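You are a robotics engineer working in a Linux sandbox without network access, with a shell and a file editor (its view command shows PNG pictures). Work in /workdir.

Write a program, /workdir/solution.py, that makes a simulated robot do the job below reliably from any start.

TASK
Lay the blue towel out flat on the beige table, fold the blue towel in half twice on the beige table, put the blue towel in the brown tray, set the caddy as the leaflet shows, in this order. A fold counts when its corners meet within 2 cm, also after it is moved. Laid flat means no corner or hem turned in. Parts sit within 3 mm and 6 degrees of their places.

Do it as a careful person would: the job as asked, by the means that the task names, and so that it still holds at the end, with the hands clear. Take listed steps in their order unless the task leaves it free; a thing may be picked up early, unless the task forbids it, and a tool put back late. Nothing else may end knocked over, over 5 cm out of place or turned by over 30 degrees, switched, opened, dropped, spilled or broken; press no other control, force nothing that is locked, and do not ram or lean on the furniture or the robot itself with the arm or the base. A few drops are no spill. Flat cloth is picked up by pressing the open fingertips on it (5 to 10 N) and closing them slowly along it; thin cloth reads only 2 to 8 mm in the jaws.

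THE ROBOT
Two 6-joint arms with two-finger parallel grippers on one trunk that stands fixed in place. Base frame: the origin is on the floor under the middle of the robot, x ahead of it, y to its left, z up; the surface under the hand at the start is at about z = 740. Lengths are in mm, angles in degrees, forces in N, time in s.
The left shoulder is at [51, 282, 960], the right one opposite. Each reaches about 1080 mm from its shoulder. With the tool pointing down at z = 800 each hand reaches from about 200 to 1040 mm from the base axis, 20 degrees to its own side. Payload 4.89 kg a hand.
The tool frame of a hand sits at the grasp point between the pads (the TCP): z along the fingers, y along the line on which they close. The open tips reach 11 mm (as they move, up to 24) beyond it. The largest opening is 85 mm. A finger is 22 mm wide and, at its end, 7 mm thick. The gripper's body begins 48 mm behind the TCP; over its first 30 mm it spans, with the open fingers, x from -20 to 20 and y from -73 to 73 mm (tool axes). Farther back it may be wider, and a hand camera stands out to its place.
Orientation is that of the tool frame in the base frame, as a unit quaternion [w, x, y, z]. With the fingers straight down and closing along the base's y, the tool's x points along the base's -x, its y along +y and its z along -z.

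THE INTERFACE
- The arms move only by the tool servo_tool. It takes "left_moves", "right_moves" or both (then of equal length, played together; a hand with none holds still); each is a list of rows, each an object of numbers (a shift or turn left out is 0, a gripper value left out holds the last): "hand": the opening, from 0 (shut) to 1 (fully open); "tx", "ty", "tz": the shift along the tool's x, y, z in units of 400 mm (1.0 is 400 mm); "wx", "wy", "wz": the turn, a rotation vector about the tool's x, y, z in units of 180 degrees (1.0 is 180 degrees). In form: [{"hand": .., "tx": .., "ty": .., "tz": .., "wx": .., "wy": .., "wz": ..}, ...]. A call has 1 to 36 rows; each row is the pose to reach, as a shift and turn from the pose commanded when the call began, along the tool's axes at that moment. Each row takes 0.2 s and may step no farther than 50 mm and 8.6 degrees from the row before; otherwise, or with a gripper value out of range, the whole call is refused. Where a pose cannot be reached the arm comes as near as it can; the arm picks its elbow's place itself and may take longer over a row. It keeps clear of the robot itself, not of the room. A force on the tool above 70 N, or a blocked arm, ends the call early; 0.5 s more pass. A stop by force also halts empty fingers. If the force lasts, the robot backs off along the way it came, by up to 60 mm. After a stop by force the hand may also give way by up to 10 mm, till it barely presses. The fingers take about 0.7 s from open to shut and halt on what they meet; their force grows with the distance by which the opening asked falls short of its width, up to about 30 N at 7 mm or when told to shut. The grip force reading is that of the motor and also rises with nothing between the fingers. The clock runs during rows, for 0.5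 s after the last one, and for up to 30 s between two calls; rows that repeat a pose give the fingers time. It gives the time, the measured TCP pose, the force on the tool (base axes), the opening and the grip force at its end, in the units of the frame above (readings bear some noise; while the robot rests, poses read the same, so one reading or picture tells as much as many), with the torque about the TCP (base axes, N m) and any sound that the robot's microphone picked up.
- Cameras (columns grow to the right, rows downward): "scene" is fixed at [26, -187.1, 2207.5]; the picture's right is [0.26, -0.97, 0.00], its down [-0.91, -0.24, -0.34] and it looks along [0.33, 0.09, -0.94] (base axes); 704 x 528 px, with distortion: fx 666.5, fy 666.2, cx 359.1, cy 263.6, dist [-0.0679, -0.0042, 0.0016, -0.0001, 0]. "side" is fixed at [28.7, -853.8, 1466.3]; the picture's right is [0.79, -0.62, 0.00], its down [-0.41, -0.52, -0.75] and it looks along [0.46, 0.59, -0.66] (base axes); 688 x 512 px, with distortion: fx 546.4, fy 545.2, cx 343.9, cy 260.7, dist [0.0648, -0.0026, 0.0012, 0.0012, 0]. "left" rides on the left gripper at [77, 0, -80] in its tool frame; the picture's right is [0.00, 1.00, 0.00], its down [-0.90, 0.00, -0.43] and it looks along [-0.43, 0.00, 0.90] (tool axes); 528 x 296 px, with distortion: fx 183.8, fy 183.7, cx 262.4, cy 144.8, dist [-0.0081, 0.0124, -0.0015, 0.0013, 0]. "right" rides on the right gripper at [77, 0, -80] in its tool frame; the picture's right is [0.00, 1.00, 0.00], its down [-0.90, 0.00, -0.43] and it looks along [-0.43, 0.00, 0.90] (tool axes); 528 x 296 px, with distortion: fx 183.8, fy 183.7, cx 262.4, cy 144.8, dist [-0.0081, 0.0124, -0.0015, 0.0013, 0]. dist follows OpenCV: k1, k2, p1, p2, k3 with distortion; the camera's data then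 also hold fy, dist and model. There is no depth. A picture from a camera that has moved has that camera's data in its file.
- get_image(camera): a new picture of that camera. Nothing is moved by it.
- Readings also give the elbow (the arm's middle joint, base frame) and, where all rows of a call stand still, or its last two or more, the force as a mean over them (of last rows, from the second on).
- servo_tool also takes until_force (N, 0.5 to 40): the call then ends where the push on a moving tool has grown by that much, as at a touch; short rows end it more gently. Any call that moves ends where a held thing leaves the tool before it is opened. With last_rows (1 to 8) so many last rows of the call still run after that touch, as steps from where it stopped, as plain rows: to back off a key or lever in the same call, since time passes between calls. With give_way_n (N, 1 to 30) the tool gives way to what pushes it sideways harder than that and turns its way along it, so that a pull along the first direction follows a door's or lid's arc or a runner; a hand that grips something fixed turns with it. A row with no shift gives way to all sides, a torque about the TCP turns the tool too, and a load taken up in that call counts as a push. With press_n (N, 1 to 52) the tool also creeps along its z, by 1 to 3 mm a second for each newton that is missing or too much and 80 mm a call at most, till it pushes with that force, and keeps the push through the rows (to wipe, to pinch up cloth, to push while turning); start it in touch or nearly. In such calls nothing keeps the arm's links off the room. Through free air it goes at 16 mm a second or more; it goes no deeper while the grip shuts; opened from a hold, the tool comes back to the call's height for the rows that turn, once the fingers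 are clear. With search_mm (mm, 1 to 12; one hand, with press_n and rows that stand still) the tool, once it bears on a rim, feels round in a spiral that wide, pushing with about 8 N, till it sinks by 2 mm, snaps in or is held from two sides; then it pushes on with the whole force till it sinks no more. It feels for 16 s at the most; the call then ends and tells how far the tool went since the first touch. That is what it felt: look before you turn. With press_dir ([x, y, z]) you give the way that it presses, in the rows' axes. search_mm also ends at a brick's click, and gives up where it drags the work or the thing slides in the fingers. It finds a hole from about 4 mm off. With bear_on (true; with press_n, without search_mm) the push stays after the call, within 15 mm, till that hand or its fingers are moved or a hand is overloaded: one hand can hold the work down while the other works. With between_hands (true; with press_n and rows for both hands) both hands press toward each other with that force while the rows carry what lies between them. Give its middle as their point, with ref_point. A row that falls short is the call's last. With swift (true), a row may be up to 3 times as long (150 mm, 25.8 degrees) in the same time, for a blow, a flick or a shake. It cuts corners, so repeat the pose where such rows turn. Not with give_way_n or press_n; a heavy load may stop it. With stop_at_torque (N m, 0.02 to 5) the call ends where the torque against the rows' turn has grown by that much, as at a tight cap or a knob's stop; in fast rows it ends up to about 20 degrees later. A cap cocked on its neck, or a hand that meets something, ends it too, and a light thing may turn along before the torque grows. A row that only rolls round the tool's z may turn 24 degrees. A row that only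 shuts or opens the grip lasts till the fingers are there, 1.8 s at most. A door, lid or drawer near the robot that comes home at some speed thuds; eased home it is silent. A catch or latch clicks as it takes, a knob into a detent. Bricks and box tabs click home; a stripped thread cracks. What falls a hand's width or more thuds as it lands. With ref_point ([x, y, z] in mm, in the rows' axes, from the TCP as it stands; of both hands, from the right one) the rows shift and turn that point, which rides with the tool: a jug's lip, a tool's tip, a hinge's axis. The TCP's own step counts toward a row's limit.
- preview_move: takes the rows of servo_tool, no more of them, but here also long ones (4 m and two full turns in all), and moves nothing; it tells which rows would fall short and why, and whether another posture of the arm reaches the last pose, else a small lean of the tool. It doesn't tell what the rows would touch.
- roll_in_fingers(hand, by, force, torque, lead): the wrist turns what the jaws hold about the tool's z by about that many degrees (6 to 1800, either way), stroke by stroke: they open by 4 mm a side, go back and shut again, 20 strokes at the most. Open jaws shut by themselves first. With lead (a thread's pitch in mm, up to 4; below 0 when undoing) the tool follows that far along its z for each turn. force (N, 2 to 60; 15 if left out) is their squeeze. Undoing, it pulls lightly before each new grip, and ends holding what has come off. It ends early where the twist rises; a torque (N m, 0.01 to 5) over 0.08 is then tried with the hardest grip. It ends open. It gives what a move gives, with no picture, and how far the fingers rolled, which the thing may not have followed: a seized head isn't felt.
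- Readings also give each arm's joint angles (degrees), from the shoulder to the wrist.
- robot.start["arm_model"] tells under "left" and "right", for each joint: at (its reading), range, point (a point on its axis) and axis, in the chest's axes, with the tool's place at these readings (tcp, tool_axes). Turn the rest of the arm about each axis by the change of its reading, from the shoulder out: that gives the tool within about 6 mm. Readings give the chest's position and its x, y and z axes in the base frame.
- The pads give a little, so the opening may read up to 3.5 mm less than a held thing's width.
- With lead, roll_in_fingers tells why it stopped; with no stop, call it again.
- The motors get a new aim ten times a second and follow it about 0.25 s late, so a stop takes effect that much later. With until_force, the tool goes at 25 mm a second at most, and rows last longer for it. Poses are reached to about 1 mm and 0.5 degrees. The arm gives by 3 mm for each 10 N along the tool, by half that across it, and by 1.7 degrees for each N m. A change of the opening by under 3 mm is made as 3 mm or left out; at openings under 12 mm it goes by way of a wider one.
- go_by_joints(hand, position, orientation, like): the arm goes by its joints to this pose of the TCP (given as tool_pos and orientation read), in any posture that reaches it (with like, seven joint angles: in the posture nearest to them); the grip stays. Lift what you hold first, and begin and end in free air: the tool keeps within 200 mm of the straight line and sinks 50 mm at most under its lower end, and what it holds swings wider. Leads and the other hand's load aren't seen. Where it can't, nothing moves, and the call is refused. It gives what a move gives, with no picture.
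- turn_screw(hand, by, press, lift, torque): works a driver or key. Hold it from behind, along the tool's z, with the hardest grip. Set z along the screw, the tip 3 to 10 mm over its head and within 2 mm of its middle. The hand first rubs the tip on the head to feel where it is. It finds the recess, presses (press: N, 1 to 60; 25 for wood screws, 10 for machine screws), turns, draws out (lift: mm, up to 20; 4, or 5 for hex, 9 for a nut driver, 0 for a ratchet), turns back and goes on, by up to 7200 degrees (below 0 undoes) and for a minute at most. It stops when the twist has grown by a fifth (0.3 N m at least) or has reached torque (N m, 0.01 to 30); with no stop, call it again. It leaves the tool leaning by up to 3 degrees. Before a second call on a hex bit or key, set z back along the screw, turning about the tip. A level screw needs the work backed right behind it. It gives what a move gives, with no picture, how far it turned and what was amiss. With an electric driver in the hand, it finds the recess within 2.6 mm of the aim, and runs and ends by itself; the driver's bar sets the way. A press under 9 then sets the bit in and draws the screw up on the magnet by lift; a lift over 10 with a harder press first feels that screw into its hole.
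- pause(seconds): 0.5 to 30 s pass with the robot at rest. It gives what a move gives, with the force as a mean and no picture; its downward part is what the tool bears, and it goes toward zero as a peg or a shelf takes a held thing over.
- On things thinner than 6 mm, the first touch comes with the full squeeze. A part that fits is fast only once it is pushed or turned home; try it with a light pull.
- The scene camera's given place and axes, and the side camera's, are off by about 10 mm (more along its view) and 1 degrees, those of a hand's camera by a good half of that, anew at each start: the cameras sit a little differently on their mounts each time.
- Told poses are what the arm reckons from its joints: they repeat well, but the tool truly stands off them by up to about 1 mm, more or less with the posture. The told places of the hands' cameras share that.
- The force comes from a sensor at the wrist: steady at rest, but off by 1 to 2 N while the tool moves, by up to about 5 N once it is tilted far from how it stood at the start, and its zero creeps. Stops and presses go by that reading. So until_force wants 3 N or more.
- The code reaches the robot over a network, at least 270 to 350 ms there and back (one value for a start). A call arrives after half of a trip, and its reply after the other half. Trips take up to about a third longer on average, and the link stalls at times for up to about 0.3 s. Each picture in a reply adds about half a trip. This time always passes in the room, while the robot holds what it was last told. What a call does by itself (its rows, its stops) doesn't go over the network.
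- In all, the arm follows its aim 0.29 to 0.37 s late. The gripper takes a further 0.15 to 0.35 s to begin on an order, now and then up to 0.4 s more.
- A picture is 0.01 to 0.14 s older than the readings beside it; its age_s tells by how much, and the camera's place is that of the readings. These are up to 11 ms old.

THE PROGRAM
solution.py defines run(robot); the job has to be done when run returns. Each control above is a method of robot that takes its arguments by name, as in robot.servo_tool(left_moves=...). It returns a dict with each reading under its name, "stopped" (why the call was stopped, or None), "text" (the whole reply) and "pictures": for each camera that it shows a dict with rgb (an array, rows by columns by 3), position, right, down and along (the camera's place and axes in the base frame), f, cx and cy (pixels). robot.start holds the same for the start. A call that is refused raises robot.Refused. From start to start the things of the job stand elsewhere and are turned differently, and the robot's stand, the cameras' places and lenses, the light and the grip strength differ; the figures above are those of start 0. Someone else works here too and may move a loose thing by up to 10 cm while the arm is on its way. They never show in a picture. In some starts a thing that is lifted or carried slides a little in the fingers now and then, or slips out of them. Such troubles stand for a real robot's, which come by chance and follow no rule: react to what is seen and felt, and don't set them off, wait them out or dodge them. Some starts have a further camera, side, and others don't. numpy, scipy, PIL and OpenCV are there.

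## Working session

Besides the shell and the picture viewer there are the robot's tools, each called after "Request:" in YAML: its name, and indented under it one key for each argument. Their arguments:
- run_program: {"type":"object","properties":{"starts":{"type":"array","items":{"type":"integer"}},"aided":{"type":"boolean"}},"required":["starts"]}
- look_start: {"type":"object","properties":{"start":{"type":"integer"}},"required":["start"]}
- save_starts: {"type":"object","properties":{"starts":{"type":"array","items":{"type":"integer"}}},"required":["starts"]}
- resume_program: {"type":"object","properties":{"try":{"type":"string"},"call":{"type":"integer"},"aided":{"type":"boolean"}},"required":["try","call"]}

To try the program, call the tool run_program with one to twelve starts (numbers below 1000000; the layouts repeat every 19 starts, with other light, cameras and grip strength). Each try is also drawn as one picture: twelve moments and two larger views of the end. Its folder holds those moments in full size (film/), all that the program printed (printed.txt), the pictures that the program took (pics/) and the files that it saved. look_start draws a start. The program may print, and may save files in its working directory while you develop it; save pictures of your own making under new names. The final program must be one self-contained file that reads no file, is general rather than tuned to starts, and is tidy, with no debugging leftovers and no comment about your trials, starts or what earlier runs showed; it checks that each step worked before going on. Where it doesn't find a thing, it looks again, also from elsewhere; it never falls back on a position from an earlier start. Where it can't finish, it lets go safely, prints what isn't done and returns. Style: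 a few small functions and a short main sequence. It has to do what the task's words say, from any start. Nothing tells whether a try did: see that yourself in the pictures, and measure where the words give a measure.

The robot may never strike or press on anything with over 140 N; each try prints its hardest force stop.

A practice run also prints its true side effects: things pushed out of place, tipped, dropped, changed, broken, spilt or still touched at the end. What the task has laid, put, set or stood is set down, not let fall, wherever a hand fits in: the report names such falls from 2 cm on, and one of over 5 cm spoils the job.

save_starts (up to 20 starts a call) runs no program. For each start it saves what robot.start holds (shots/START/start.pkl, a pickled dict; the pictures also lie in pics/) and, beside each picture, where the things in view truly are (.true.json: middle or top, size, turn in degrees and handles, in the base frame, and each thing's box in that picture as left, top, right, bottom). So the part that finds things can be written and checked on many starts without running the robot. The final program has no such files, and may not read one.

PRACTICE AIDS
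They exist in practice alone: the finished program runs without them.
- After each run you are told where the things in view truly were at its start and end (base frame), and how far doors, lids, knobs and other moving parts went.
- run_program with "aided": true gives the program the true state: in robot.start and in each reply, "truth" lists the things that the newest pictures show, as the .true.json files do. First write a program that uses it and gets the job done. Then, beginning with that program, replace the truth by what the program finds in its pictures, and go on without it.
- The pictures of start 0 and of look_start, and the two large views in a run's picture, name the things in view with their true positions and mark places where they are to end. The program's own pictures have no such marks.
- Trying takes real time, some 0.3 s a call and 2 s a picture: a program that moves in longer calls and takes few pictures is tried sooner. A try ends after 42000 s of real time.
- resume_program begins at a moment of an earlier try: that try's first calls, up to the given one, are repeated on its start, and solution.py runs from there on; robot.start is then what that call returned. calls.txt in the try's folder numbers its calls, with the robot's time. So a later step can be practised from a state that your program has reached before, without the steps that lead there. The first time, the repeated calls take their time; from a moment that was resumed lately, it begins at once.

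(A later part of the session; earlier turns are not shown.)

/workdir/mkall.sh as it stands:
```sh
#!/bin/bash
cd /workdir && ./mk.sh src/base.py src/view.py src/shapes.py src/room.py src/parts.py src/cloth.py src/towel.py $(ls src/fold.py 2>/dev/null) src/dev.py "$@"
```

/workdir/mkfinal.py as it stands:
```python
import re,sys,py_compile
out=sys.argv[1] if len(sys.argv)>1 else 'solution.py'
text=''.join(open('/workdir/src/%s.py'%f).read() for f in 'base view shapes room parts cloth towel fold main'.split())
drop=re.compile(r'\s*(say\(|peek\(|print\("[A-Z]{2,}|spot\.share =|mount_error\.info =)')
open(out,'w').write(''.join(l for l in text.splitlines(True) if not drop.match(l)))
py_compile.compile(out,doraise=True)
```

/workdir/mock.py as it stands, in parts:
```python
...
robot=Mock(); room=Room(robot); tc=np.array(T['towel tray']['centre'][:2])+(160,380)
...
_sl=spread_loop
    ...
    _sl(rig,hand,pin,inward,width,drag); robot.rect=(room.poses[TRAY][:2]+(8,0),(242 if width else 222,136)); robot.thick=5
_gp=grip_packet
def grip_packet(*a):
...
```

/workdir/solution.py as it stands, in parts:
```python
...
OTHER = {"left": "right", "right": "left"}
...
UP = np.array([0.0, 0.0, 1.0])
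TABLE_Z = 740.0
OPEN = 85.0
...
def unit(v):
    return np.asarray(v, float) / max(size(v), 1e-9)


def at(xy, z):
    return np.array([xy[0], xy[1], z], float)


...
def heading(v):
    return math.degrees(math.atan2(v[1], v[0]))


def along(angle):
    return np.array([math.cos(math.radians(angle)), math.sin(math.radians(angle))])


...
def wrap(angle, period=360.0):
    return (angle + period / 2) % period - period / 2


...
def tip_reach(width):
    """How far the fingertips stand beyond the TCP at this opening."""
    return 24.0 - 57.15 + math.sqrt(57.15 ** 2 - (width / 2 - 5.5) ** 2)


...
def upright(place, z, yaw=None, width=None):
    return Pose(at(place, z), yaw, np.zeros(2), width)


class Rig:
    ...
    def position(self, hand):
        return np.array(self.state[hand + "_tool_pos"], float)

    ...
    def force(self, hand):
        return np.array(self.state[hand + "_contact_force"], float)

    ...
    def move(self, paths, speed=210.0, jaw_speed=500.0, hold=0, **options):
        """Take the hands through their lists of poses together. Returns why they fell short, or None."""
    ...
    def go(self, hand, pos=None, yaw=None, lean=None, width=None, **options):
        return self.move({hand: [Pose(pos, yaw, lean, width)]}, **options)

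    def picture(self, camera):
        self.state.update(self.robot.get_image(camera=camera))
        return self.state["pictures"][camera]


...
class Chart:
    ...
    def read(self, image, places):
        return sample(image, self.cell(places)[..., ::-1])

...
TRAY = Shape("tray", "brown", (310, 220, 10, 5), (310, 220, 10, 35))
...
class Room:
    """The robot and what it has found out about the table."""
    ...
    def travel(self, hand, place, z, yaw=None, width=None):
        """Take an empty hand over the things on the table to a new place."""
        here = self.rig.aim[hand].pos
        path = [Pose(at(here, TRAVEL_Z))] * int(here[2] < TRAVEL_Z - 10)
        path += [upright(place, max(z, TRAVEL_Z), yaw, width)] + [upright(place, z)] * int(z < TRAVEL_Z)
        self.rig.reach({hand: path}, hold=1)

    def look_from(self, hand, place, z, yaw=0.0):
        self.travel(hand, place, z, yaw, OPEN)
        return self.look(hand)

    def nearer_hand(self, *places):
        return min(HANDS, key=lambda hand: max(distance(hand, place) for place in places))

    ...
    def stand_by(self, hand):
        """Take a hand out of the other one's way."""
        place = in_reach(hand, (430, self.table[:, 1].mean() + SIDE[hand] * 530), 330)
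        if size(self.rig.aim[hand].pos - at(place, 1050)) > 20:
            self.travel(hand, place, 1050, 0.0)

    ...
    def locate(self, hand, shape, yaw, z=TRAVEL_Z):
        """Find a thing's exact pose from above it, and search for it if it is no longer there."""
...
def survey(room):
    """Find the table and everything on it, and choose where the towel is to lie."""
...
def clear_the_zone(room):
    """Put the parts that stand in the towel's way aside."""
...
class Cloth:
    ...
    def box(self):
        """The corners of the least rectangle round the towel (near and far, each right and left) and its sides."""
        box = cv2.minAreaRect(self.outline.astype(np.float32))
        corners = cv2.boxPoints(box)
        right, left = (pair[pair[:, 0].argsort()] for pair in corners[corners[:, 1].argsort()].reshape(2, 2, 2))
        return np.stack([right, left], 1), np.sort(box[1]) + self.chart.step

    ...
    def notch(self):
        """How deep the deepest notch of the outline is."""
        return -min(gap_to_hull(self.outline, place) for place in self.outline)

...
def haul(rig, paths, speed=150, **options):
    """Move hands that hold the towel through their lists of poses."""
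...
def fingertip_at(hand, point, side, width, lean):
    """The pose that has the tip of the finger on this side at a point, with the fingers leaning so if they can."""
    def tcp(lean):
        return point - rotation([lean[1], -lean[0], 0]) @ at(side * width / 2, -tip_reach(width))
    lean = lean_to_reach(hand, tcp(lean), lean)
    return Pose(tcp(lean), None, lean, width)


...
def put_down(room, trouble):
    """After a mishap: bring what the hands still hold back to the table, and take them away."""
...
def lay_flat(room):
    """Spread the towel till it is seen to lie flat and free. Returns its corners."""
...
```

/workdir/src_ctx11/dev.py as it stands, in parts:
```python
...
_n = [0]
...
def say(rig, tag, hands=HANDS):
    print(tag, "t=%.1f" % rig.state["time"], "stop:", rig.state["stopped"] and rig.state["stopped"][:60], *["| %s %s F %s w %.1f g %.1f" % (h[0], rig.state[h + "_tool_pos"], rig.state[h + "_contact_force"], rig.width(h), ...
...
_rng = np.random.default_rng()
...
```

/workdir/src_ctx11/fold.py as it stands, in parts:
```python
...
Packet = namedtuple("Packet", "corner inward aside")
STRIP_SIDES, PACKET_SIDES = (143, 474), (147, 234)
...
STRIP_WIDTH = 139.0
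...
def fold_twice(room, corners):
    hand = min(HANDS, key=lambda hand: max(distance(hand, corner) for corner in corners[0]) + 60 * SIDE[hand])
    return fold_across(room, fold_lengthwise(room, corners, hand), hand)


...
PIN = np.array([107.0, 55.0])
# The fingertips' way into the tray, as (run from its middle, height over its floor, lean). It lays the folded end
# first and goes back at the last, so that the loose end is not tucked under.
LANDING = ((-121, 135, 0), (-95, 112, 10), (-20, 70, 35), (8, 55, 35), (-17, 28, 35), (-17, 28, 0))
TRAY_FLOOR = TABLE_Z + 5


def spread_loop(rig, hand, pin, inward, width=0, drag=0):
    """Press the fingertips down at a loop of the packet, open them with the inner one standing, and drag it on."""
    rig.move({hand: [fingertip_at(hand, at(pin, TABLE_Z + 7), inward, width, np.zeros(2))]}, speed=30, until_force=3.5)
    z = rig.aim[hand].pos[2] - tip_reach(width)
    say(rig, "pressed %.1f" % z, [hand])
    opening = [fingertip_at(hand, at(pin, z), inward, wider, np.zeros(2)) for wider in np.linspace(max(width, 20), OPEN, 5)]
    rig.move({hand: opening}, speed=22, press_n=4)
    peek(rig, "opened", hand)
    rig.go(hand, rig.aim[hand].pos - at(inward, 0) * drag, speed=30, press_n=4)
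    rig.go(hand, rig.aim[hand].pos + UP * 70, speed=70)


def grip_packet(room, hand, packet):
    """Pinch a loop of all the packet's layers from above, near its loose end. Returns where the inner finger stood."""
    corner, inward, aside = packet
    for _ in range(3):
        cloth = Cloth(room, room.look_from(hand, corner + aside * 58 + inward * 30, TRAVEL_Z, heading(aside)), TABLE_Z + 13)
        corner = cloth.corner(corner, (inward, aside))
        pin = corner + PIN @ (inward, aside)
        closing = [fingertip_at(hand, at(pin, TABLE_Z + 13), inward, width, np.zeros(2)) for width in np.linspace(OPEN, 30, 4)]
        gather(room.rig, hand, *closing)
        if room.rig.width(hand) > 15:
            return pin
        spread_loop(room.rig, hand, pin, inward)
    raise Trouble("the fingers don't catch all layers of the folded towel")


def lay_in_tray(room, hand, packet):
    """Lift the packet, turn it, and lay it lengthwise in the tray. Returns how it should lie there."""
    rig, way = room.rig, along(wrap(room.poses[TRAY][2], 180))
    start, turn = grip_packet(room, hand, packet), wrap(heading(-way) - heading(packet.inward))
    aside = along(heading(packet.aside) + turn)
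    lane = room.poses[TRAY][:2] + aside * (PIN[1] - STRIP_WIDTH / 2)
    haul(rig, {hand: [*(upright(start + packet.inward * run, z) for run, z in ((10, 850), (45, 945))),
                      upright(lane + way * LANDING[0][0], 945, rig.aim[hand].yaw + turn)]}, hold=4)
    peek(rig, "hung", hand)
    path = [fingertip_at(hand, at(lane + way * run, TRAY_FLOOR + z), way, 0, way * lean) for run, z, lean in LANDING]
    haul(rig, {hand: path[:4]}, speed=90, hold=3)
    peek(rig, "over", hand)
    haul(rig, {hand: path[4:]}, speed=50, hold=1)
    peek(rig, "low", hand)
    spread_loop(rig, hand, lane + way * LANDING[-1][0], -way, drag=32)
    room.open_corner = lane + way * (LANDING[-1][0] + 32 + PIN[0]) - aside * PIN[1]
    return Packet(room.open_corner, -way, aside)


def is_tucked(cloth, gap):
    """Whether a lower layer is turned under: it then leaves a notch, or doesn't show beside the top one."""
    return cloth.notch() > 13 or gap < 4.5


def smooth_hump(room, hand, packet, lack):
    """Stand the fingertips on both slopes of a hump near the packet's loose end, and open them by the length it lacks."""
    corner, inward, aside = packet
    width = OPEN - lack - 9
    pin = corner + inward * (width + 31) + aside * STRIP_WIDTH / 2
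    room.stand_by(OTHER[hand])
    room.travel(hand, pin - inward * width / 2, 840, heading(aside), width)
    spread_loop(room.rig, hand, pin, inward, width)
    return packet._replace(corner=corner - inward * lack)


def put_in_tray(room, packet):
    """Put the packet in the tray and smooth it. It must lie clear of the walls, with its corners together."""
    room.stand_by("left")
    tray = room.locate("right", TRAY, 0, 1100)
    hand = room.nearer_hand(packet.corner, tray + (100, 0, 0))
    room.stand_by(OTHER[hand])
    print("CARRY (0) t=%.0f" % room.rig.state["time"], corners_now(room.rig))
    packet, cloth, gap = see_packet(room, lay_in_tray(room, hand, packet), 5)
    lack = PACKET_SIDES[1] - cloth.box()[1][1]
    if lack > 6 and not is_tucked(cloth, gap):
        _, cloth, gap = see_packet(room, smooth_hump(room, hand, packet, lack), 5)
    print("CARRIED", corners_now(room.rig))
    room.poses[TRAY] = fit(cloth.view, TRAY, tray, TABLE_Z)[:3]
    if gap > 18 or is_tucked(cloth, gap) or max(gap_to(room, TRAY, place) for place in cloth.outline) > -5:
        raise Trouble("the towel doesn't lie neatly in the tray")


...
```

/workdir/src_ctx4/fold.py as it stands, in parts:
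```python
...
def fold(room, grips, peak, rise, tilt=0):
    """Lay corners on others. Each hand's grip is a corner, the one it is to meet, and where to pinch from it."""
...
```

```bash
cd /workdir; cat src/shapes.py; cat src/view.py; cat rp.py
```

```text
# ---------------------------------------------------------------- rigid things

def ring(length, width, radius, z):
    """A rounded rectangle at height z, its length along x."""
    angles = np.radians(np.arange(4)[:, None] * 90 + np.linspace(0, 90, 9))
    corners = np.array([(1, 1), (-1, 1), (-1, -1), (1, -1)])[:, None] * (length / 2 - radius, width / 2 - radius)
    return lifted((corners + radius * np.stack([np.cos(angles), np.sin(angles)], -1)).reshape(-1, 2), z)


class Shape:
    """A thing's colour and its hull, as rings (length, width, corner radius, height) above its foot."""

    def __init__(self, name, colour, *rings):
        self.name, self.colour = name, colour
        self.points = np.concatenate([ring(*r) for r in rings])
        self.length, self.width, _, self.height = np.max(rings, 0)
        self.round = self.length == self.width


MUG = Shape("mug", "white", (54, 54, 27, 2), (56, 56, 28, 20), (56, 56, 28, 90.5))
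JAR = Shape("bud jar", "teal", (45, 45, 22.5, 2), (48, 48, 24, 40), (48, 48, 24, 70))
LID = Shape("jar lid", "brown", (48, 48, 24, 7), (48, 48, 24, 12.5), (15, 15, 7.5, 29))
DISH = Shape("soap dish", "white", (85, 55, 17, 4), (88, 58, 19, 22))
SOAP = Shape("soap", "pink", (63, 33, 12, 0), (73, 43, 18, 7), (73, 43, 18, 20), (63, 33, 12, 24))
CADDY = Shape("caddy", "brown", (234, 110, 1, 0), (234, 110, 1, 18))
TRAY = Shape("tray", "brown", (310, 220, 10, 5), (310, 220, 10, 35))
MUG_SEAT, JAR_SEAT, DISH_SEAT = 77.5, 0.0, -77.0
RIM = 100


def posed(points, pose, foot):
    cos, sin = along(pose[2])
    return points @ np.array([[cos, sin, 0], [-sin, cos, 0], [0, 0, 1]]) + at(pose, foot)


def silhouette(view, shape, pose, foot):
    """The points of a shape that make its outline in this view, as far as the view is clear."""
    pixels = view.pixels(posed(shape.points, pose, foot))
    hull = cv2.convexHull(pixels.astype(np.float32), returnPoints=False)[:, 0]
    hull = np.r_[hull, hull[0]]
    run = np.r_[0, np.cumsum(np.linalg.norm(np.diff(pixels[hull], axis=0), axis=1))]
    points = np.stack([np.interp(np.linspace(0, run[-1], RIM, endpoint=False), run, c) for c in shape.points[hull].T], -1)
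    return points[sample(view.clear, view.pixels(posed(points, pose, foot))) > 0.99]


def misfit(view, shape, points, pose, foot):
    """By how many pixels these outline points miss the edge of the thing's colour; pose[3] allows for blur."""
    return sample(view.edges(shape.colour), view.pixels(posed(points, pose, foot))) - pose[3]


def best_fit(residuals_for, values):
    """Robust least squares from coarse to fine; the outlines are renewed for each round."""
    for scale in (4.0, 1.5, 0.7):
        values = optimize.least_squares(residuals_for(values), values, loss="cauchy", f_scale=scale, max_nfev=25, xtol=1e-5).x
    return values


def fit(view, shape, guess, foot):
    """The pose (x, y, turn) near the guess that suits the picture best, and the blur that goes with it."""
    def residuals_for(start):
        points = silhouette(view, shape, start, foot)
        return lambda pose: np.r_[(pose - [*start[:3], 0]) * (0.02, 0.02, 0.02, 0.8), misfit(view, shape, points, pose, foot)]
    return best_fit(residuals_for, np.array([*guess[:3], 0.0]))


def agreement(view, shape, pose, foot):
    """The share of the thing's outline that the view bears out."""
    gaps = misfit(view, shape, silhouette(view, shape, pose, foot), pose, foot)
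    inside = covered(view, shape, pose, foot) * view.clear > 0
    likely = abs(pose[3]) < 2.5 and np.sum(view.masks[shape.colour] & inside) > 0.25 * inside.sum()
    return np.sum(np.abs(gaps) < 1.2) / RIM * likely


def covered(view, shape, pose, foot):
    """The pixels that a thing would cover."""
    hull = cv2.convexHull(view.pixels(posed(shape.points, pose, foot)).round().astype(np.int32))
    return cv2.fillConvexPoly(np.zeros(view.clear.shape, np.uint8), hull, 1)


def blobs(view, shape, foot):
    """Rough poses of the patches that have the thing's colour and about its size."""
    labels = ndimage.label(view.edges(shape.colour) < -1)[0]
    for label in np.flatnonzero(np.bincount(labels.ravel())[1:] > 30) + 1:
        pixels = np.argwhere(labels == label)[:, ::-1]
        middle, sides, turn = cv2.minAreaRect(view.on_level(pixels, foot + shape.height / 2).astype(np.float32))
        guess = np.array([*middle, turn + 90 * (sides[0] < sides[1])])
        if 0.4 < len(pixels) / (covered(view, shape, guess, foot).sum() + 1) < 1.6:
            yield guess


def spot(views, shape, near, within, foot=TABLE_Z, least=0.65):
    """Search views for a thing near a pose. Returns its pose, or None."""
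    poses = [fit(view, shape, guess, foot) for view in views for guess in [near, *blobs(view, shape, foot)]
             if size(guess[:2] - near[:2]) < within]
    shares = [sorted(agreement(view, shape, pose, foot) for view in views)[-3:] for pose in poses]
    best = np.argmax(np.sum(shares, 1))
    spot.share = shares[best]
    if max(shares[best]) < least:
        return None
    return at(poses[best], near[2] + wrap(poses[best][2] - near[2], 180))


def is_gone(view, shape, pose, foot):
    """Whether bare table shows where the thing should be."""
    inside = cv2.erode(covered(view, shape, pose, foot), np.ones((5, 5))) * view.clear > 0
    return np.sum(inside & view.masks["beige"]) > 0.2 * inside.sum()


def facing_the_mug(view, caddy):
    """The caddy's pose with its x toward the mug's recess: the rims of the recesses are dark."""
    def rim_light(pose):
        rim = ring(DISH.width, DISH.length, 19, CADDY.height) + (DISH_SEAT, 0, 0)
        light = view.rgb.mean(-1)
        return np.mean(sample(ndimage.grey_opening(-light, 9) + light, view.pixels(posed(rim, pose, TABLE_Z))))
    return min((caddy, caddy + (0, 0, 180)), key=rim_light)


def mount_error(views, shape, guess):
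    """How a hand camera truly sits: the shift and turn with which all its views agree on a thing. None if they don't."""
    def residuals_for(start):
        rims = [silhouette(view.mounted(start[:6]), shape, start[6:], TABLE_Z) for view in views]
        return lambda x: np.concatenate([x[:6] / (6, 6, 6, 0.6, 0.6, 0.6), (x - start) * 0.02] + [
            misfit(view.mounted(x[:6]), shape, rim, x[6:], TABLE_Z) for view, rim in zip(views, rims)])
    values = best_fit(residuals_for, np.r_[np.zeros(6), guess, 0])
    mount_error.info = np.mean(np.abs(residuals_for(values)(values)) < 1), values[9]
    return values[:6] if np.mean(np.abs(residuals_for(values)(values)) < 1) > 0.8 else None


# ---------------------------------------------------------------- pictures

# Colours as log(red / green) and log(blue / green), counted from the table's own beige.
TINTS = [("beige", 0, 0), ("white", -0.055, 0.10), ("white", -0.09, 0.19), ("teal", -0.24, 0.11), ("teal", -0.45, 0.16),
         ("brown", 0.21, -0.14), ("brown", 0.18, 0), ("pink", 0.18, 0.19), ("blue", -0.30, 0.40), ("blue", -0.55, 0.58)]


def tint_and_light(rgb):
    light = np.log(cv2.GaussianBlur(rgb.astype(np.float32), (0, 0), 0.8) + 2)
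    return light[..., ::2] - light[..., 1:2], light.max(-1)


def table_tint(rgb):
    """The tint that a camera gives the table. Of an overview's large, even patches, the table is the yellowest."""
    tint, light = tint_and_light(rgb)
    counts = np.histogram2d(*tint.reshape(-1, 2).T, 100, [(-0.5, 0.5)] * 2, weights=np.exp(light).ravel())[0]
    counts = ndimage.gaussian_filter(counts, 1)
    peaks = np.argwhere((counts == ndimage.maximum_filter(counts, 9)) & (counts > 0.15 * counts.max())) / 100 - 0.495
    return min(peaks, key=lambda peak: 1.6 * abs(peak[0] + 0.45 * peak[1]) + peak[1])


def paint(rgb, beige):
    """A mask for each colour of the job's things. The blur round teal and blue things doesn't count as white."""
    tint, light = tint_and_light(rgb)
    gaps = np.abs(tint - beige).max(-1)
    table = gaps <= max(0.03, np.percentile(gaps, 1))
    tint -= tint[table].mean(0)
    nearest = np.argmin([(tint[..., 0] - a) ** 2 + (tint[..., 1] - b) ** 2 for _, a, b in TINTS], 0)
    shade = light - np.median(light[table])
    masks = {name: np.isin(nearest, [k for k, t in enumerate(TINTS) if t[0] == name]) for name, _, _ in TINTS}
    masks = {name: mask & (shade > (-0.9 if name in ("beige", "white", "pink") else -1.7)) for name, mask in masks.items()}
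    masks["white"] &= ~ndimage.binary_dilation(ndimage.binary_opening(masks["teal"] | masks["blue"]), iterations=3)
    return masks


class Chart:
    """A level square of the room as a picture: rows run along x, columns along y."""

    def __init__(self, centre, half, step):
        self.corner, self.step = np.asarray(centre[:2], float) - half, step
        self.grid = self.place(np.moveaxis(np.indices((int(2 * half / step) + 1,) * 2), 0, -1))

    def place(self, cells):
        return self.corner + np.asarray(cells) * self.step

    def cell(self, places):
        return (np.asarray(places)[..., :2] - self.corner) / self.step

    def read(self, image, places):
        return sample(image, self.cell(places)[..., ::-1])

    def outline(self, mask):
        rims = cv2.findContours(mask.astype(np.uint8), cv2.RETR_EXTERNAL, cv2.CHAIN_APPROX_NONE)[0]
        return self.place(max(rims, key=len)[:, 0, ::-1])


def sample(image, pixels):
    """The image's values at these (column, row) places; 0 outside it."""
    return ndimage.map_coordinates(image, np.moveaxis(pixels, -1, 0)[::-1], output=float, order=1)


class View:
    """A picture with its camera, to go between pixels and the base frame. For a hand's camera, jaws is the opening."""

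    def __init__(self, picture, beige=None, jaws=None):
        self.rgb = picture["rgb"]
        self.beige = table_tint(self.rgb) if beige is None else beige
        self.masks, self.distances = paint(self.rgb, self.beige), {}
        self.clear = np.pad(np.ones(np.subtract(self.rgb.shape[:2], 6), np.float32), 3)
        if jaws is not None:
            finger = int(268 - 0.62 * jaws)
            self.clear[160:, :finger] = self.clear[160:, -finger:] = self.clear[280:] = 0
        self.origin = np.array(picture["position"], float)
        self.axes = Rotation.from_matrix(np.array([picture[k] for k in ("right", "down", "along")]).T).as_matrix()
        self.lens = np.array([[picture["f"], 0, picture["cx"]], [0, picture.get("fy", picture["f"]), picture["cy"]], [0, 0, 1.0]])
        self.dist = np.array(picture.get("dist", np.zeros(5)), float)

    def mounted(self, error):
        """This view with the camera shifted (mm) and turned (degrees) along its own axes."""
        view = copy.copy(self)
        view.origin, view.axes = self.origin + self.axes @ error[:3], self.axes @ rotation(error[3:])
        return view

    def pixels(self, points):
        q = (np.asarray(points, float) - self.origin) @ self.axes
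        depth = np.maximum(q[..., 2], 1e-3)
        x, y = np.clip(q[..., 0] / depth, -1.8, 1.8), np.clip(q[..., 1] / depth, -1.8, 1.8)
        k1, k2, p1, p2, k3 = self.dist
        r2 = x * x + y * y
        radial = 1 + r2 * (k1 + r2 * (k2 + r2 * k3))
        u = x * radial + 2 * p1 * x * y + p2 * (r2 + 2 * x * x)
        v = y * radial + p1 * (r2 + 2 * y * y) + 2 * p2 * x * y
        return np.stack([u, v], -1) * np.diag(self.lens)[:2] + self.lens[:2, 2]

    def rays(self, pixels):
        flat = cv2.undistortPoints(np.asarray(pixels, float).reshape(-1, 1, 2), self.lens, self.dist)[:, 0]
        rays = np.c_[flat, np.ones(len(flat))] @ self.axes.T
        return rays / np.linalg.norm(rays, axis=1, keepdims=True)

    def on_level(self, pixels, z):
        rays = self.rays(pixels)
        return (self.origin + rays * ((z - self.origin[2]) / np.minimum(rays[:, 2:], -0.01)))[:, :2]

    def plan(self, image, chart, z):
        """What this image shows of the chart's places at height z."""
        return sample(image * self.clear, self.pixels(lifted(chart.grid, z)))

    def edges(self, colour):
        """Each pixel's distance from the patches of this colour, below 0 within them."""
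        if colour not in self.distances:
            mask = ndimage.binary_fill_holes(cv2.medianBlur(self.masks[colour].astype(np.uint8), 3))
            signed = np.where(mask, 0.5 - ndimage.distance_transform_edt(mask), ndimage.distance_transform_edt(~mask) - 0.5)
            self.distances[colour] = cv2.GaussianBlur(signed, (0, 0), 0.8)
        return self.distances[colour]
from labc import *
import os,types
for f in ('towel','fold'): exec(open('/workdir/src/%s.py'%f).read())
def names(run): return [os.path.basename(f)[:-4] for f in sorted(glob.glob(f'/workdir/runs/{run}/pics/*.png'),key=lambda f:int(os.path.basename(f).split('_')[0])) if not os.path.basename(f).startswith('000')]
def pic(run,name):
    if not isinstance(name,str): name=next(n for n in names(run) if int(n.split('_')[0])==name)
    p=json.load(open(f'/workdir/runs/{run}/pics/{name}.json')); p['rgb']=cv2.imread(f'/workdir/runs/{run}/pics/{name}.png')[...,::-1].copy(); p['cam']=name.split('_')[1]; return p
def tcp(p):
    X=np.array(p['right']); Z=np.array(p['along'])*0.902-np.array(p['down'])*0.431; x=-np.array(p['along'])*0.431-np.array(p['down'])*0.902
    return np.array(p['position'])-77*x+80*Z, heading(-x)
def setup(run):
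    f=f'/workdir/runs/{run}/setup.pkl'
    if os.path.exists(f): return pickle.load(open(f,'rb'))
    k=int(run.split('start')[1])%19; o={}
    for hand,sh,tag in (('right',TRAY,'tray'),('left',CADDY,'caddy')):
        ns=[n for n in names(run) if n.endswith(hand)][:6]; b=table_tint(pic(run,ns[0])['rgb'])
        vs=[View(pic(run,n),b,85) for n in ns]; tc=np.array(TR[k]['towel tray']['centre'][:2])+(160,380)
        g=np.array([*(tc+(-160,-380)),0.]) if sh is TRAY else np.array([*(tc+(-40,365)),90.])
        o[hand]=(b,mount_error(vs[1:],sh,spot(vs[:1],sh,g,100,least=0)))
    o['table']=np.array([tc-(355,645),tc+(355,645)]); pickle.dump(o,open(f,'wb')); return o
def view(run,name,jaws=85):
    p=pic(run,name); b,m=setup(run)[p['cam']]; v=View(p,b,jaws).mounted(m); v.tcp,v.yaw=tcp(p); return v
def calls(run): return [(int(w[0]),float(w[1]),w[3]) for w in (l.split() for l in open(f'/workdir/runs/{run}/calls.txt')) if w[0].isdigit()]
```

```bash
cd /workdir; python3 - <<'E'
s=open('src/fold.py').read()
a=s.index("# The fingertips' way into the tray"); b=s.index("def grip_packet")
s=s[:a]+'''# The fingertips' way into the tray, as (run from its middle, height over its floor, lean). It lays the folded end
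# first and goes back at the last, so that the loose end is not tucked under.
LANDING = ((-26, 135, 0), (0, 112, 10), (75, 70, 35), (103, 55, 35), (78, 28, 35), (78, 28, 0))
TRAY_FLOOR = TABLE_Z + 5


def spread_loop(rig, hand, pin, side):
    """Press the fingertips down astride a loop of the packet, and open them while the one on this side pins it."""
    def standing(z, width):
        return fingertip_at(hand, at(pin, z), side, width, np.zeros(2))
    first = rig.width(hand)
    rig.move({hand: [standing(TABLE_Z + 7, first)._replace(width=None)]}, speed=30, until_force=3.5)
    z = rig.aim[hand].pos[2] - tip_reach(first)
    say(rig, "pressed %.1f" % z, [hand])
    rig.move({hand: [standing(z, width) for width in (*[first + 5] * 4, *np.arange(first + 9, OPEN, 4), OPEN)]}, press_n=6)
    rig.go(hand, rig.aim[hand].pos + UP * 70, speed=70)


'''+s[b:]
s=s.replace('''    spread_loop(rig, hand, lane + way * LANDING[-1][0], -way, drag=32)
    room.open_corner = lane + way * (LANDING[-1][0] + 32 + PIN[0]) - aside * PIN[1]
''','''    pin = lane + way * (LANDING[-1][0] + rig.width(hand) / 2)
    spread_loop(rig, hand, pin, way)
    room.open_corner = pin + way * (PIN[0] - OPEN) - aside * PIN[1]
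''')
a=s.index("def smooth_hump"); b=s.index("def put_in_tray")
s=s[:a]+'''def smooth_hump(room, hand, packet, lack):
    """Stand the fingertips on both slopes of a hump near the packet's loose end, and open them by the length it lacks."""
    corner, inward, aside = packet
    pin, width = corner + inward * 27 + aside * STRIP_WIDTH / 2, OPEN - lack - 9
    room.stand_by(OTHER[hand])
    room.travel(hand, pin + inward * width / 2, 840, heading(aside), width)
    spread_loop(room.rig, hand, pin, -inward)


'''+s[b:]
s=s.replace('''        _, cloth, gap = see_packet(room, smooth_hump(room, hand, packet, lack), 5)
''','''        smooth_hump(room, hand, packet, lack)
        _, cloth, gap = see_packet(room, packet, 5)
''')
open('src/fold.py','w').write(s)
E
cat > exp/landp.py <<'E'


import json, traceback
LIMIT = 860
BASE = LANDING
CUR = {}
_hg = hem_gap
def hem_gap(*a):
    return _hg(*a) - 6
_sp = see_packet
def see_packet(room, guess, layers):
    packet, cloth, gap = _sp(room, guess, layers)
    CUR["gap"], CUR["box"], CUR["notch"] = float(gap), cloth.box()[1].tolist(), float(cloth.notch())
    return packet, cloth, gap - 9 * (layers == 4)


def towel_now(rig):
    t = rig.state.get("truth")
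    t = t.get("things", t) if isinstance(t, dict) else t
    return next((a for a in t or [] if a["name"] == "blue towel"), None)


def note(rig, tag, hand, shoot=True):
    n = None
    if shoot:
        pic = rig.picture(hand)
        _n[0] += 1
        n = _n[0]
        pickle.dump({"pics": {hand: pic}}, open("s%03d_%s.pkl" % (n, tag), "wb"))
    t = towel_now(rig) or {}
    print("NOTE", json.dumps(dict(CUR, tag=tag, n=n, t=rig.state["time"], own=t.get("own_corners"), top=t.get("top_z"), box4=t.get("corners"),
                                  tcp=list(map(float, rig.position(hand))), w=rig.width(hand), F=list(map(float, rig.force(hand))))))


def spread_now(rig):
    t = towel_now(rig)
    c = np.array(t["own_corners"])[:, :2] if t else np.zeros((1, 2))
    return np.linalg.norm(c[:, None] - c, axis=-1).max()


class TimeUp(Exception):
    pass
_see = see_towel
def see_towel(room, place, z, thickness=4):
    if thickness == 4 and room.rig.state["time"] > LIMIT - 230:
        raise TimeUp
    return _see(room, place, z, thickness)


def spread_var(rig, hand, pin, side, press, drag):
    def standing(z, width):
        return fingertip_at(hand, at(pin, z), side, width, np.zeros(2))
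    first = rig.width(hand)
    rig.move({hand: [standing(TABLE_Z + 7, first)._replace(width=None)]}, speed=30, until_force=3.5)
    z = rig.aim[hand].pos[2] - tip_reach(first)
    note(rig, "pressed", hand)
    rig.move({hand: [standing(z, width) for width in (*[first + 5] * 4, *np.arange(first + 9, OPEN, 4), OPEN)]}, press_n=press)
    note(rig, "opened", hand)
    if drag:
        rig.go(hand, rig.aim[hand].pos + at(drag * unit(side), 0), speed=30, press_n=4)
    rig.go(hand, rig.aim[hand].pos + UP * 70, speed=70)


def lay_in_tray(room, hand, packet, k, press, drag):
    rig, way = room.rig, along(wrap(room.poses[TRAY][2], 180))
    shift = -(1 - k) * 34 - drag * 0.7
    LANDING = [(r + shift, z, l) for r, z, l in BASE]
    start, turn = grip_packet(room, hand, packet), wrap(heading(-way) - heading(packet.inward))
    aside = along(heading(packet.aside) + turn)
    CUR.update(way=way.tolist(), aside=aside.tolist(), tray=room.poses[TRAY].tolist())
    note(rig, "shut", hand, False)
    lane = room.poses[TRAY][:2] + aside * (PIN[1] - STRIP_WIDTH / 2)
    haul(rig, {hand: [*(upright(start + packet.inward * run, z) for run, z in ((10, 850), (45, 945))),
                      upright(lane + way * LANDING[0][0], 945, rig.aim[hand].yaw + turn)]}, hold=4)
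    path = [fingertip_at(hand, at(lane + way * run, TRAY_FLOOR + z), way, 0, way * lean) for run, z, lean in LANDING]
    haul(rig, {hand: path[:4]}, speed=90, hold=3)
    haul(rig, {hand: path[4:]}, speed=50, hold=1)
    note(rig, "low", hand, False)
    pin = lane + way * (LANDING[-1][0] + k * rig.width(hand) / 2)
    spread_var(rig, hand, pin, way * k, press, drag)
    room.open_corner = lane + way * (LANDING[-1][0] + 8 + (1 - k) * 34 + 22 + drag) - aside * PIN[1]
    return Packet(room.open_corner, -way, aside)


def carries(room, packet):
    rig = room.rig
    room.stand_by("left")
    tray = room.locate("right", TRAY, 0, 1100)
    options = [(k, press, drag) for k in (1, 0.5) for press in (4.5, 7) for drag in (0, 0, -15)]
    order = [(float(_rng.choice([1, 0.5])), 6, 0)] + [options[i] for i in _rng.permutation(len(options))]
    for i, v in enumerate(order):
        hand = room.nearer_hand(packet.corner, tray + (100, 0, 0))
        room.stand_by(OTHER[hand])
        CUR.update(i=i, v=v, way=(-packet.inward).tolist(), aside=packet.aside.tolist())
        note(rig, "before", hand, False)
        try:
            packet, cloth, gap = see_packet(room, lay_in_tray(room, hand, packet, *v), 5)
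        finally:
            note(rig, "after", hand, False)
        lack = PACKET_SIDES[1] - cloth.box()[1][1]
        if lack > 6 and not is_tucked(cloth, gap):
            smooth_hump(room, hand, packet, lack)
            packet, cloth, gap = see_packet(room, packet, 5)
            note(rig, "smoothed", hand, False)
        if rig.state["time"] > LIMIT - 35:
            raise TimeUp
        if spread_now(rig) > 36:
            return


def run(robot):
    room = Room(robot)
    with contextlib.suppress(Trouble, TimeUp):
        survey(room)
        clear_the_zone(room)
        for _ in range(4):
            try:
                print("ROUND t=%.0f" % room.rig.state["time"])
                carries(room, fold_twice(room, lay_flat(room)))
                put_down(room, "the test goes on")
            except Trouble as trouble:
                put_down(room, trouble)
            except TimeUp:
                raise
            except Exception:
                print("CRASH", traceback.format_exc())
                return
E
cat > m5.py <<'E'
layer_corners=lambda room,hand,place,inward,aside,layers:(room.look_from(hand, place + aside * 68 + inward * 8, 835, heading(aside)),np.array([place,place+(8,0),place+(0,6)]))[1]
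_sv=spread_var
def spread_var(rig,hand,pin,side,press,drag):
    print('spreadv',hand,(pin-room.poses[TRAY][:2]).round(),side.round(2),press,drag,'from',(rig.aim[hand].pos-at(room.poses[TRAY],0)).round(),file=out)
    _sv(rig,hand,pin,side,press,drag); print('   to',(rig.aim[hand].pos-at(room.poses[TRAY],0)).round(),'t',robot.st['time'],file=out); robot.rect=(room.poses[TRAY][:2]+(-8,0),(222 if CUR['i']%2 else 234,136)); robot.thick=5
LIMIT=520
corners=lay_flat(room)
try: carries(room,fold_twice(room,corners))
except TimeUp: print('timeup',file=out)
E
python3 - <<'E'
s=open('/workdir/mock.py').read()
a=s.index("def spread_loop"); b=s.index("_gp=grip_packet")
s=s[:a]+'''def spread_loop(rig,hand,pin,side):
    width=rig.width(hand)>20
    print('spread',hand,(pin-room.poses[TRAY][:2]).round(),side.round(2),rig.width(hand),'from',(rig.aim[hand].pos-at(room.poses[TRAY],0)).round(),file=out)
    _sl(rig,hand,pin,side); print('   to',(rig.aim[hand].pos-at(room.poses[TRAY],0)).round(),file=out); robot.rect=(room.poses[TRAY][:2]+(-8,0),(236 if width else 222,136)); robot.thick=5
'''+s[b:]
open('/workdir/mock.py','w').write(s)
E
python3 mkfinal.py solution.py; python3 mock.py 1 m4.py; python3 mock.py 8 m4.py; ./mkall.sh exp/landp.py; python3 mock.py 12 m5.py;  python3 mock.py 4 m5.py; tail -5 /tmp/mock/log.txt
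```

```text
spread right [ 86. -14.] [1. 0.] 17 from [ 78. -14. 797.]
   to [ 44. -14. 827.]
spread right [68.  4.] [ 1. -0.] 56.0 from [ 40.   4. 840.]
   to [ 26.   4. 827.]
stowed
t 149.89999999999998
spread right [ 86. -14.] [1. 0.] 17 from [ 78. -14. 797.]
   to [ 44. -14. 827.]
spread right [69.  4.] [ 1. -0.] 56.0 from [ 41.   4. 840.]
   to [ 26.   4. 827.]
stowed
t 149.1
1668 /workdir/solution.py
spreadv right [ 86. -14.] [1. 0.] 6 0 from [ 78. -14. 797.]
   to [ 44. -14. 827.] t 116.79999999999994
spreadv right [ 65. -14.] [0.5 0. ] 4.5 0 from [ 61. -14. 797.]
   to [ 44. -14. 827.] t 154.30000000000004
spread right [68.  4.] [ 1. -0.] 56.0 from [ 40.   4. 840.]
   to [ 26.   4. 827.]
spreadv right [ 97. -14.] [1. 0.] 7 -15 from [ 88. -14. 797.]
   to [ 40. -14. 827.] t 214.30000000000024
spreadv right [ 65. -14.] [0.5 0. ] 4.5 0 from [ 61. -14. 797.]
   to [ 44. -14. 827.] t 251.80000000000038
spread right [68.  4.] [ 1. -0.] 56.0 from [ 40.   4. 840.]
   to [ 26.   4. 827.]
spreadv right [ 86. -14.] [1. 0.] 4.5 0 from [ 78. -14. 797.]
   to [ 44. -14. 827.] t 310.4000000000006
spreadv right [ 86. -14.] [1. 0.] 7 0 from [ 78. -14. 797.]
   to [ 44. -14. 827.] t 347.9000000000007
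spread right [68.  4.] [ 1. -0.] 56.0 from [ 40.   4. 840.]
   to [ 26.   4. 827.]
spreadv right [ 86. -14.] [1. 0.] 4.5 0 from [ 78. -14. 797.]
   to [ 44. -14. 827.] t 406.5000000000009
spreadv right [ 65. -14.] [0.5 0. ] 7 0 from [ 61. -14. 797.]
   to [ 44. -14. 827.] t 444.000000000001
spread right [68.  4.] [ 1. -0.] 56.0 from [ 40.   4. 840.]
   to [ 26.   4. 827.]
spreadv right [ 76. -14.] [0.5 0. ] 4.5 -15 from [ 72. -14. 797.]
   to [ 40. -14. 827.] t 504.00000000000125
timeup
t 513.0000000000013
spreadv left [65. 14.] [0.5 0. ] 6 0 from [ 61.  14. 797.]
   to [ 44.  14. 827.] t 123.99999999999996
spreadv right [65. 14.] [0.5 0. ] 7 0 from [ 61.  14. 797.]
   to [ 44.  14. 827.] t 165.3000000000001
spread right [68. -4.] [ 1. -0.] 56.0 from [ 40.  -4. 840.]
   to [ 26.  -4. 827.]
spreadv right [76. 14.] [0.5 0. ] 4.5 -15 from [ 72.  14. 797.]
   to [ 40.  14. 827.] t 223.4000000000003
spreadv right [97. 14.] [1. 0.] 4.5 -15 from [ 88.  14. 797.]
   to [ 40.  14. 827.] t 262.30000000000047
spread right [68. -4.] [ 1. -0.] 56.0 from [ 40.  -4. 840.]
   to [ 26.  -4. 827.]
spreadv right [86. 14.] [1. 0.] 7 0 from [ 78.  14. 797.]
   to [ 44.  14. 827.] t 319.0000000000006
spreadv right [65. 14.] [0.5 0. ] 7 0 from [ 61.  14. 797.]
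   to [ 44.  14. 827.] t 356.50000000000074
spread right [68. -4.] [ 1. -0.] 56.0 from [ 40.  -4. 840.]
   to [ 26.  -4. 827.]
spreadv right [86. 14.] [1. 0.] 7 0 from [ 78.  14. 797.]
   to [ 44.  14. 827.] t 413.2000000000009
spreadv right [86. 14.] [1. 0.] 4.5 0 from [ 78.  14. 797.]
   to [ 44.  14. 827.] t 450.700000000001
spread right [68. -4.] [ 1. -0.] 56.0 from [ 40.  -4. 840.]
   to [ 26.  -4. 827.]
spreadv right [76. 14.] [0.5 0. ] 7 -15 from [ 72.  14. 797.]
   to [ 40.  14. 827.] t 508.8000000000012
timeup
t 517.8000000000012
LOOK 67 seetowel right t=513.3 None
OBLONG? [132. 228.] 0.998 [[395.0, -145.0], [395.0, -15.0], [621.0, -145.0], [621.0, -15.0]]
LOOK 68 <lambda> right t=517.8
GAP2 right 10.0 None
NOTE {"gap": 10.0, "box": [132.0, 228.0], "notch": 2.0, "i": 8, "v": [0.5, 7, -15], "way": [1.0, 0.0], "aside": [6.123233995736766e-17, -1.0], "tray": [518.0, -80.0, 0.0], "tag": "after", "n": null, "t": 517.8000000000012, "own": null, "top": null, "box4": null, "tcp": [613.0, -83.0, 835.0], "w": 85.0, "F": [0.0, 0.0, 0.0]}
```

```bash
cd /workdir; for d in runs/034_* runs/035_*; do s=${d##*start}; echo "$((s%19)) $s $(tail -1 $d/calls.txt | awk '{print $2}') $(grep -c Beginning $d/printed.txt)"; done | sort -n; for d in runs/030_*; do s=${d##*start}; echo "$((s%19)) $s $(grep -m1 'CARRY (' $d/log.txt | cut -c1-30)"; done | sort -n
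```

```text
0 114 793.5 0
0 133 1380.0 3
1 115 1651.9 2
1 134 641.7 0
2 116 807.6 0
2 135 475.1 0
3 117 819.3 0
3 136 660.1 0
4 118 1755.2 1
4 137 863.0 0
5 119 1088.7 1
6 120 710.2 0
7 121 2842.7 5
8 122 854.1 0
9 123 944.1 2
10 124 1467.8 3
11 125 2287.9 2
12 126 1569.8 2
13 127 657.8 0
14 128 594.9 0
15 129 681.1 0
16 130 1391.2 0
17 131 1041.8 1
18 132 1512.1 2
1 96 CARRY (0) t=491 ('(603,-238,75
4 99 CARRY (0) t=1458 ('(341,548,75
6 101 CARRY (0) t=470 ('(533,-290,76
8 103 CARRY (0) t=377 ('(279,-482,74
9 104 CARRY (0) t=942 ('(297,-483,74
12 107 CARRY (0) t=367 ('(587,-333,76
13 108 CARRY (0) t=1016 ('(531,-284,7
14 109 CARRY (0) t=569 ('(287,-503,74
15 110 CARRY (0) t=565 ('(266,-341,75
16 111 CARRY (0) t=371 ('(301,-328,76
17 112 CARRY (0) t=704 ('(578,-229,76
18 113 CARRY (0) t=827 ('(306,-137,75
```

```bash
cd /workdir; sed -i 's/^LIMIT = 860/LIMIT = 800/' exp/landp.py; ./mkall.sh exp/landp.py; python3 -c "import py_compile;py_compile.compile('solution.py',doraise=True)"
```

```text
1668 /workdir/solution.py
```

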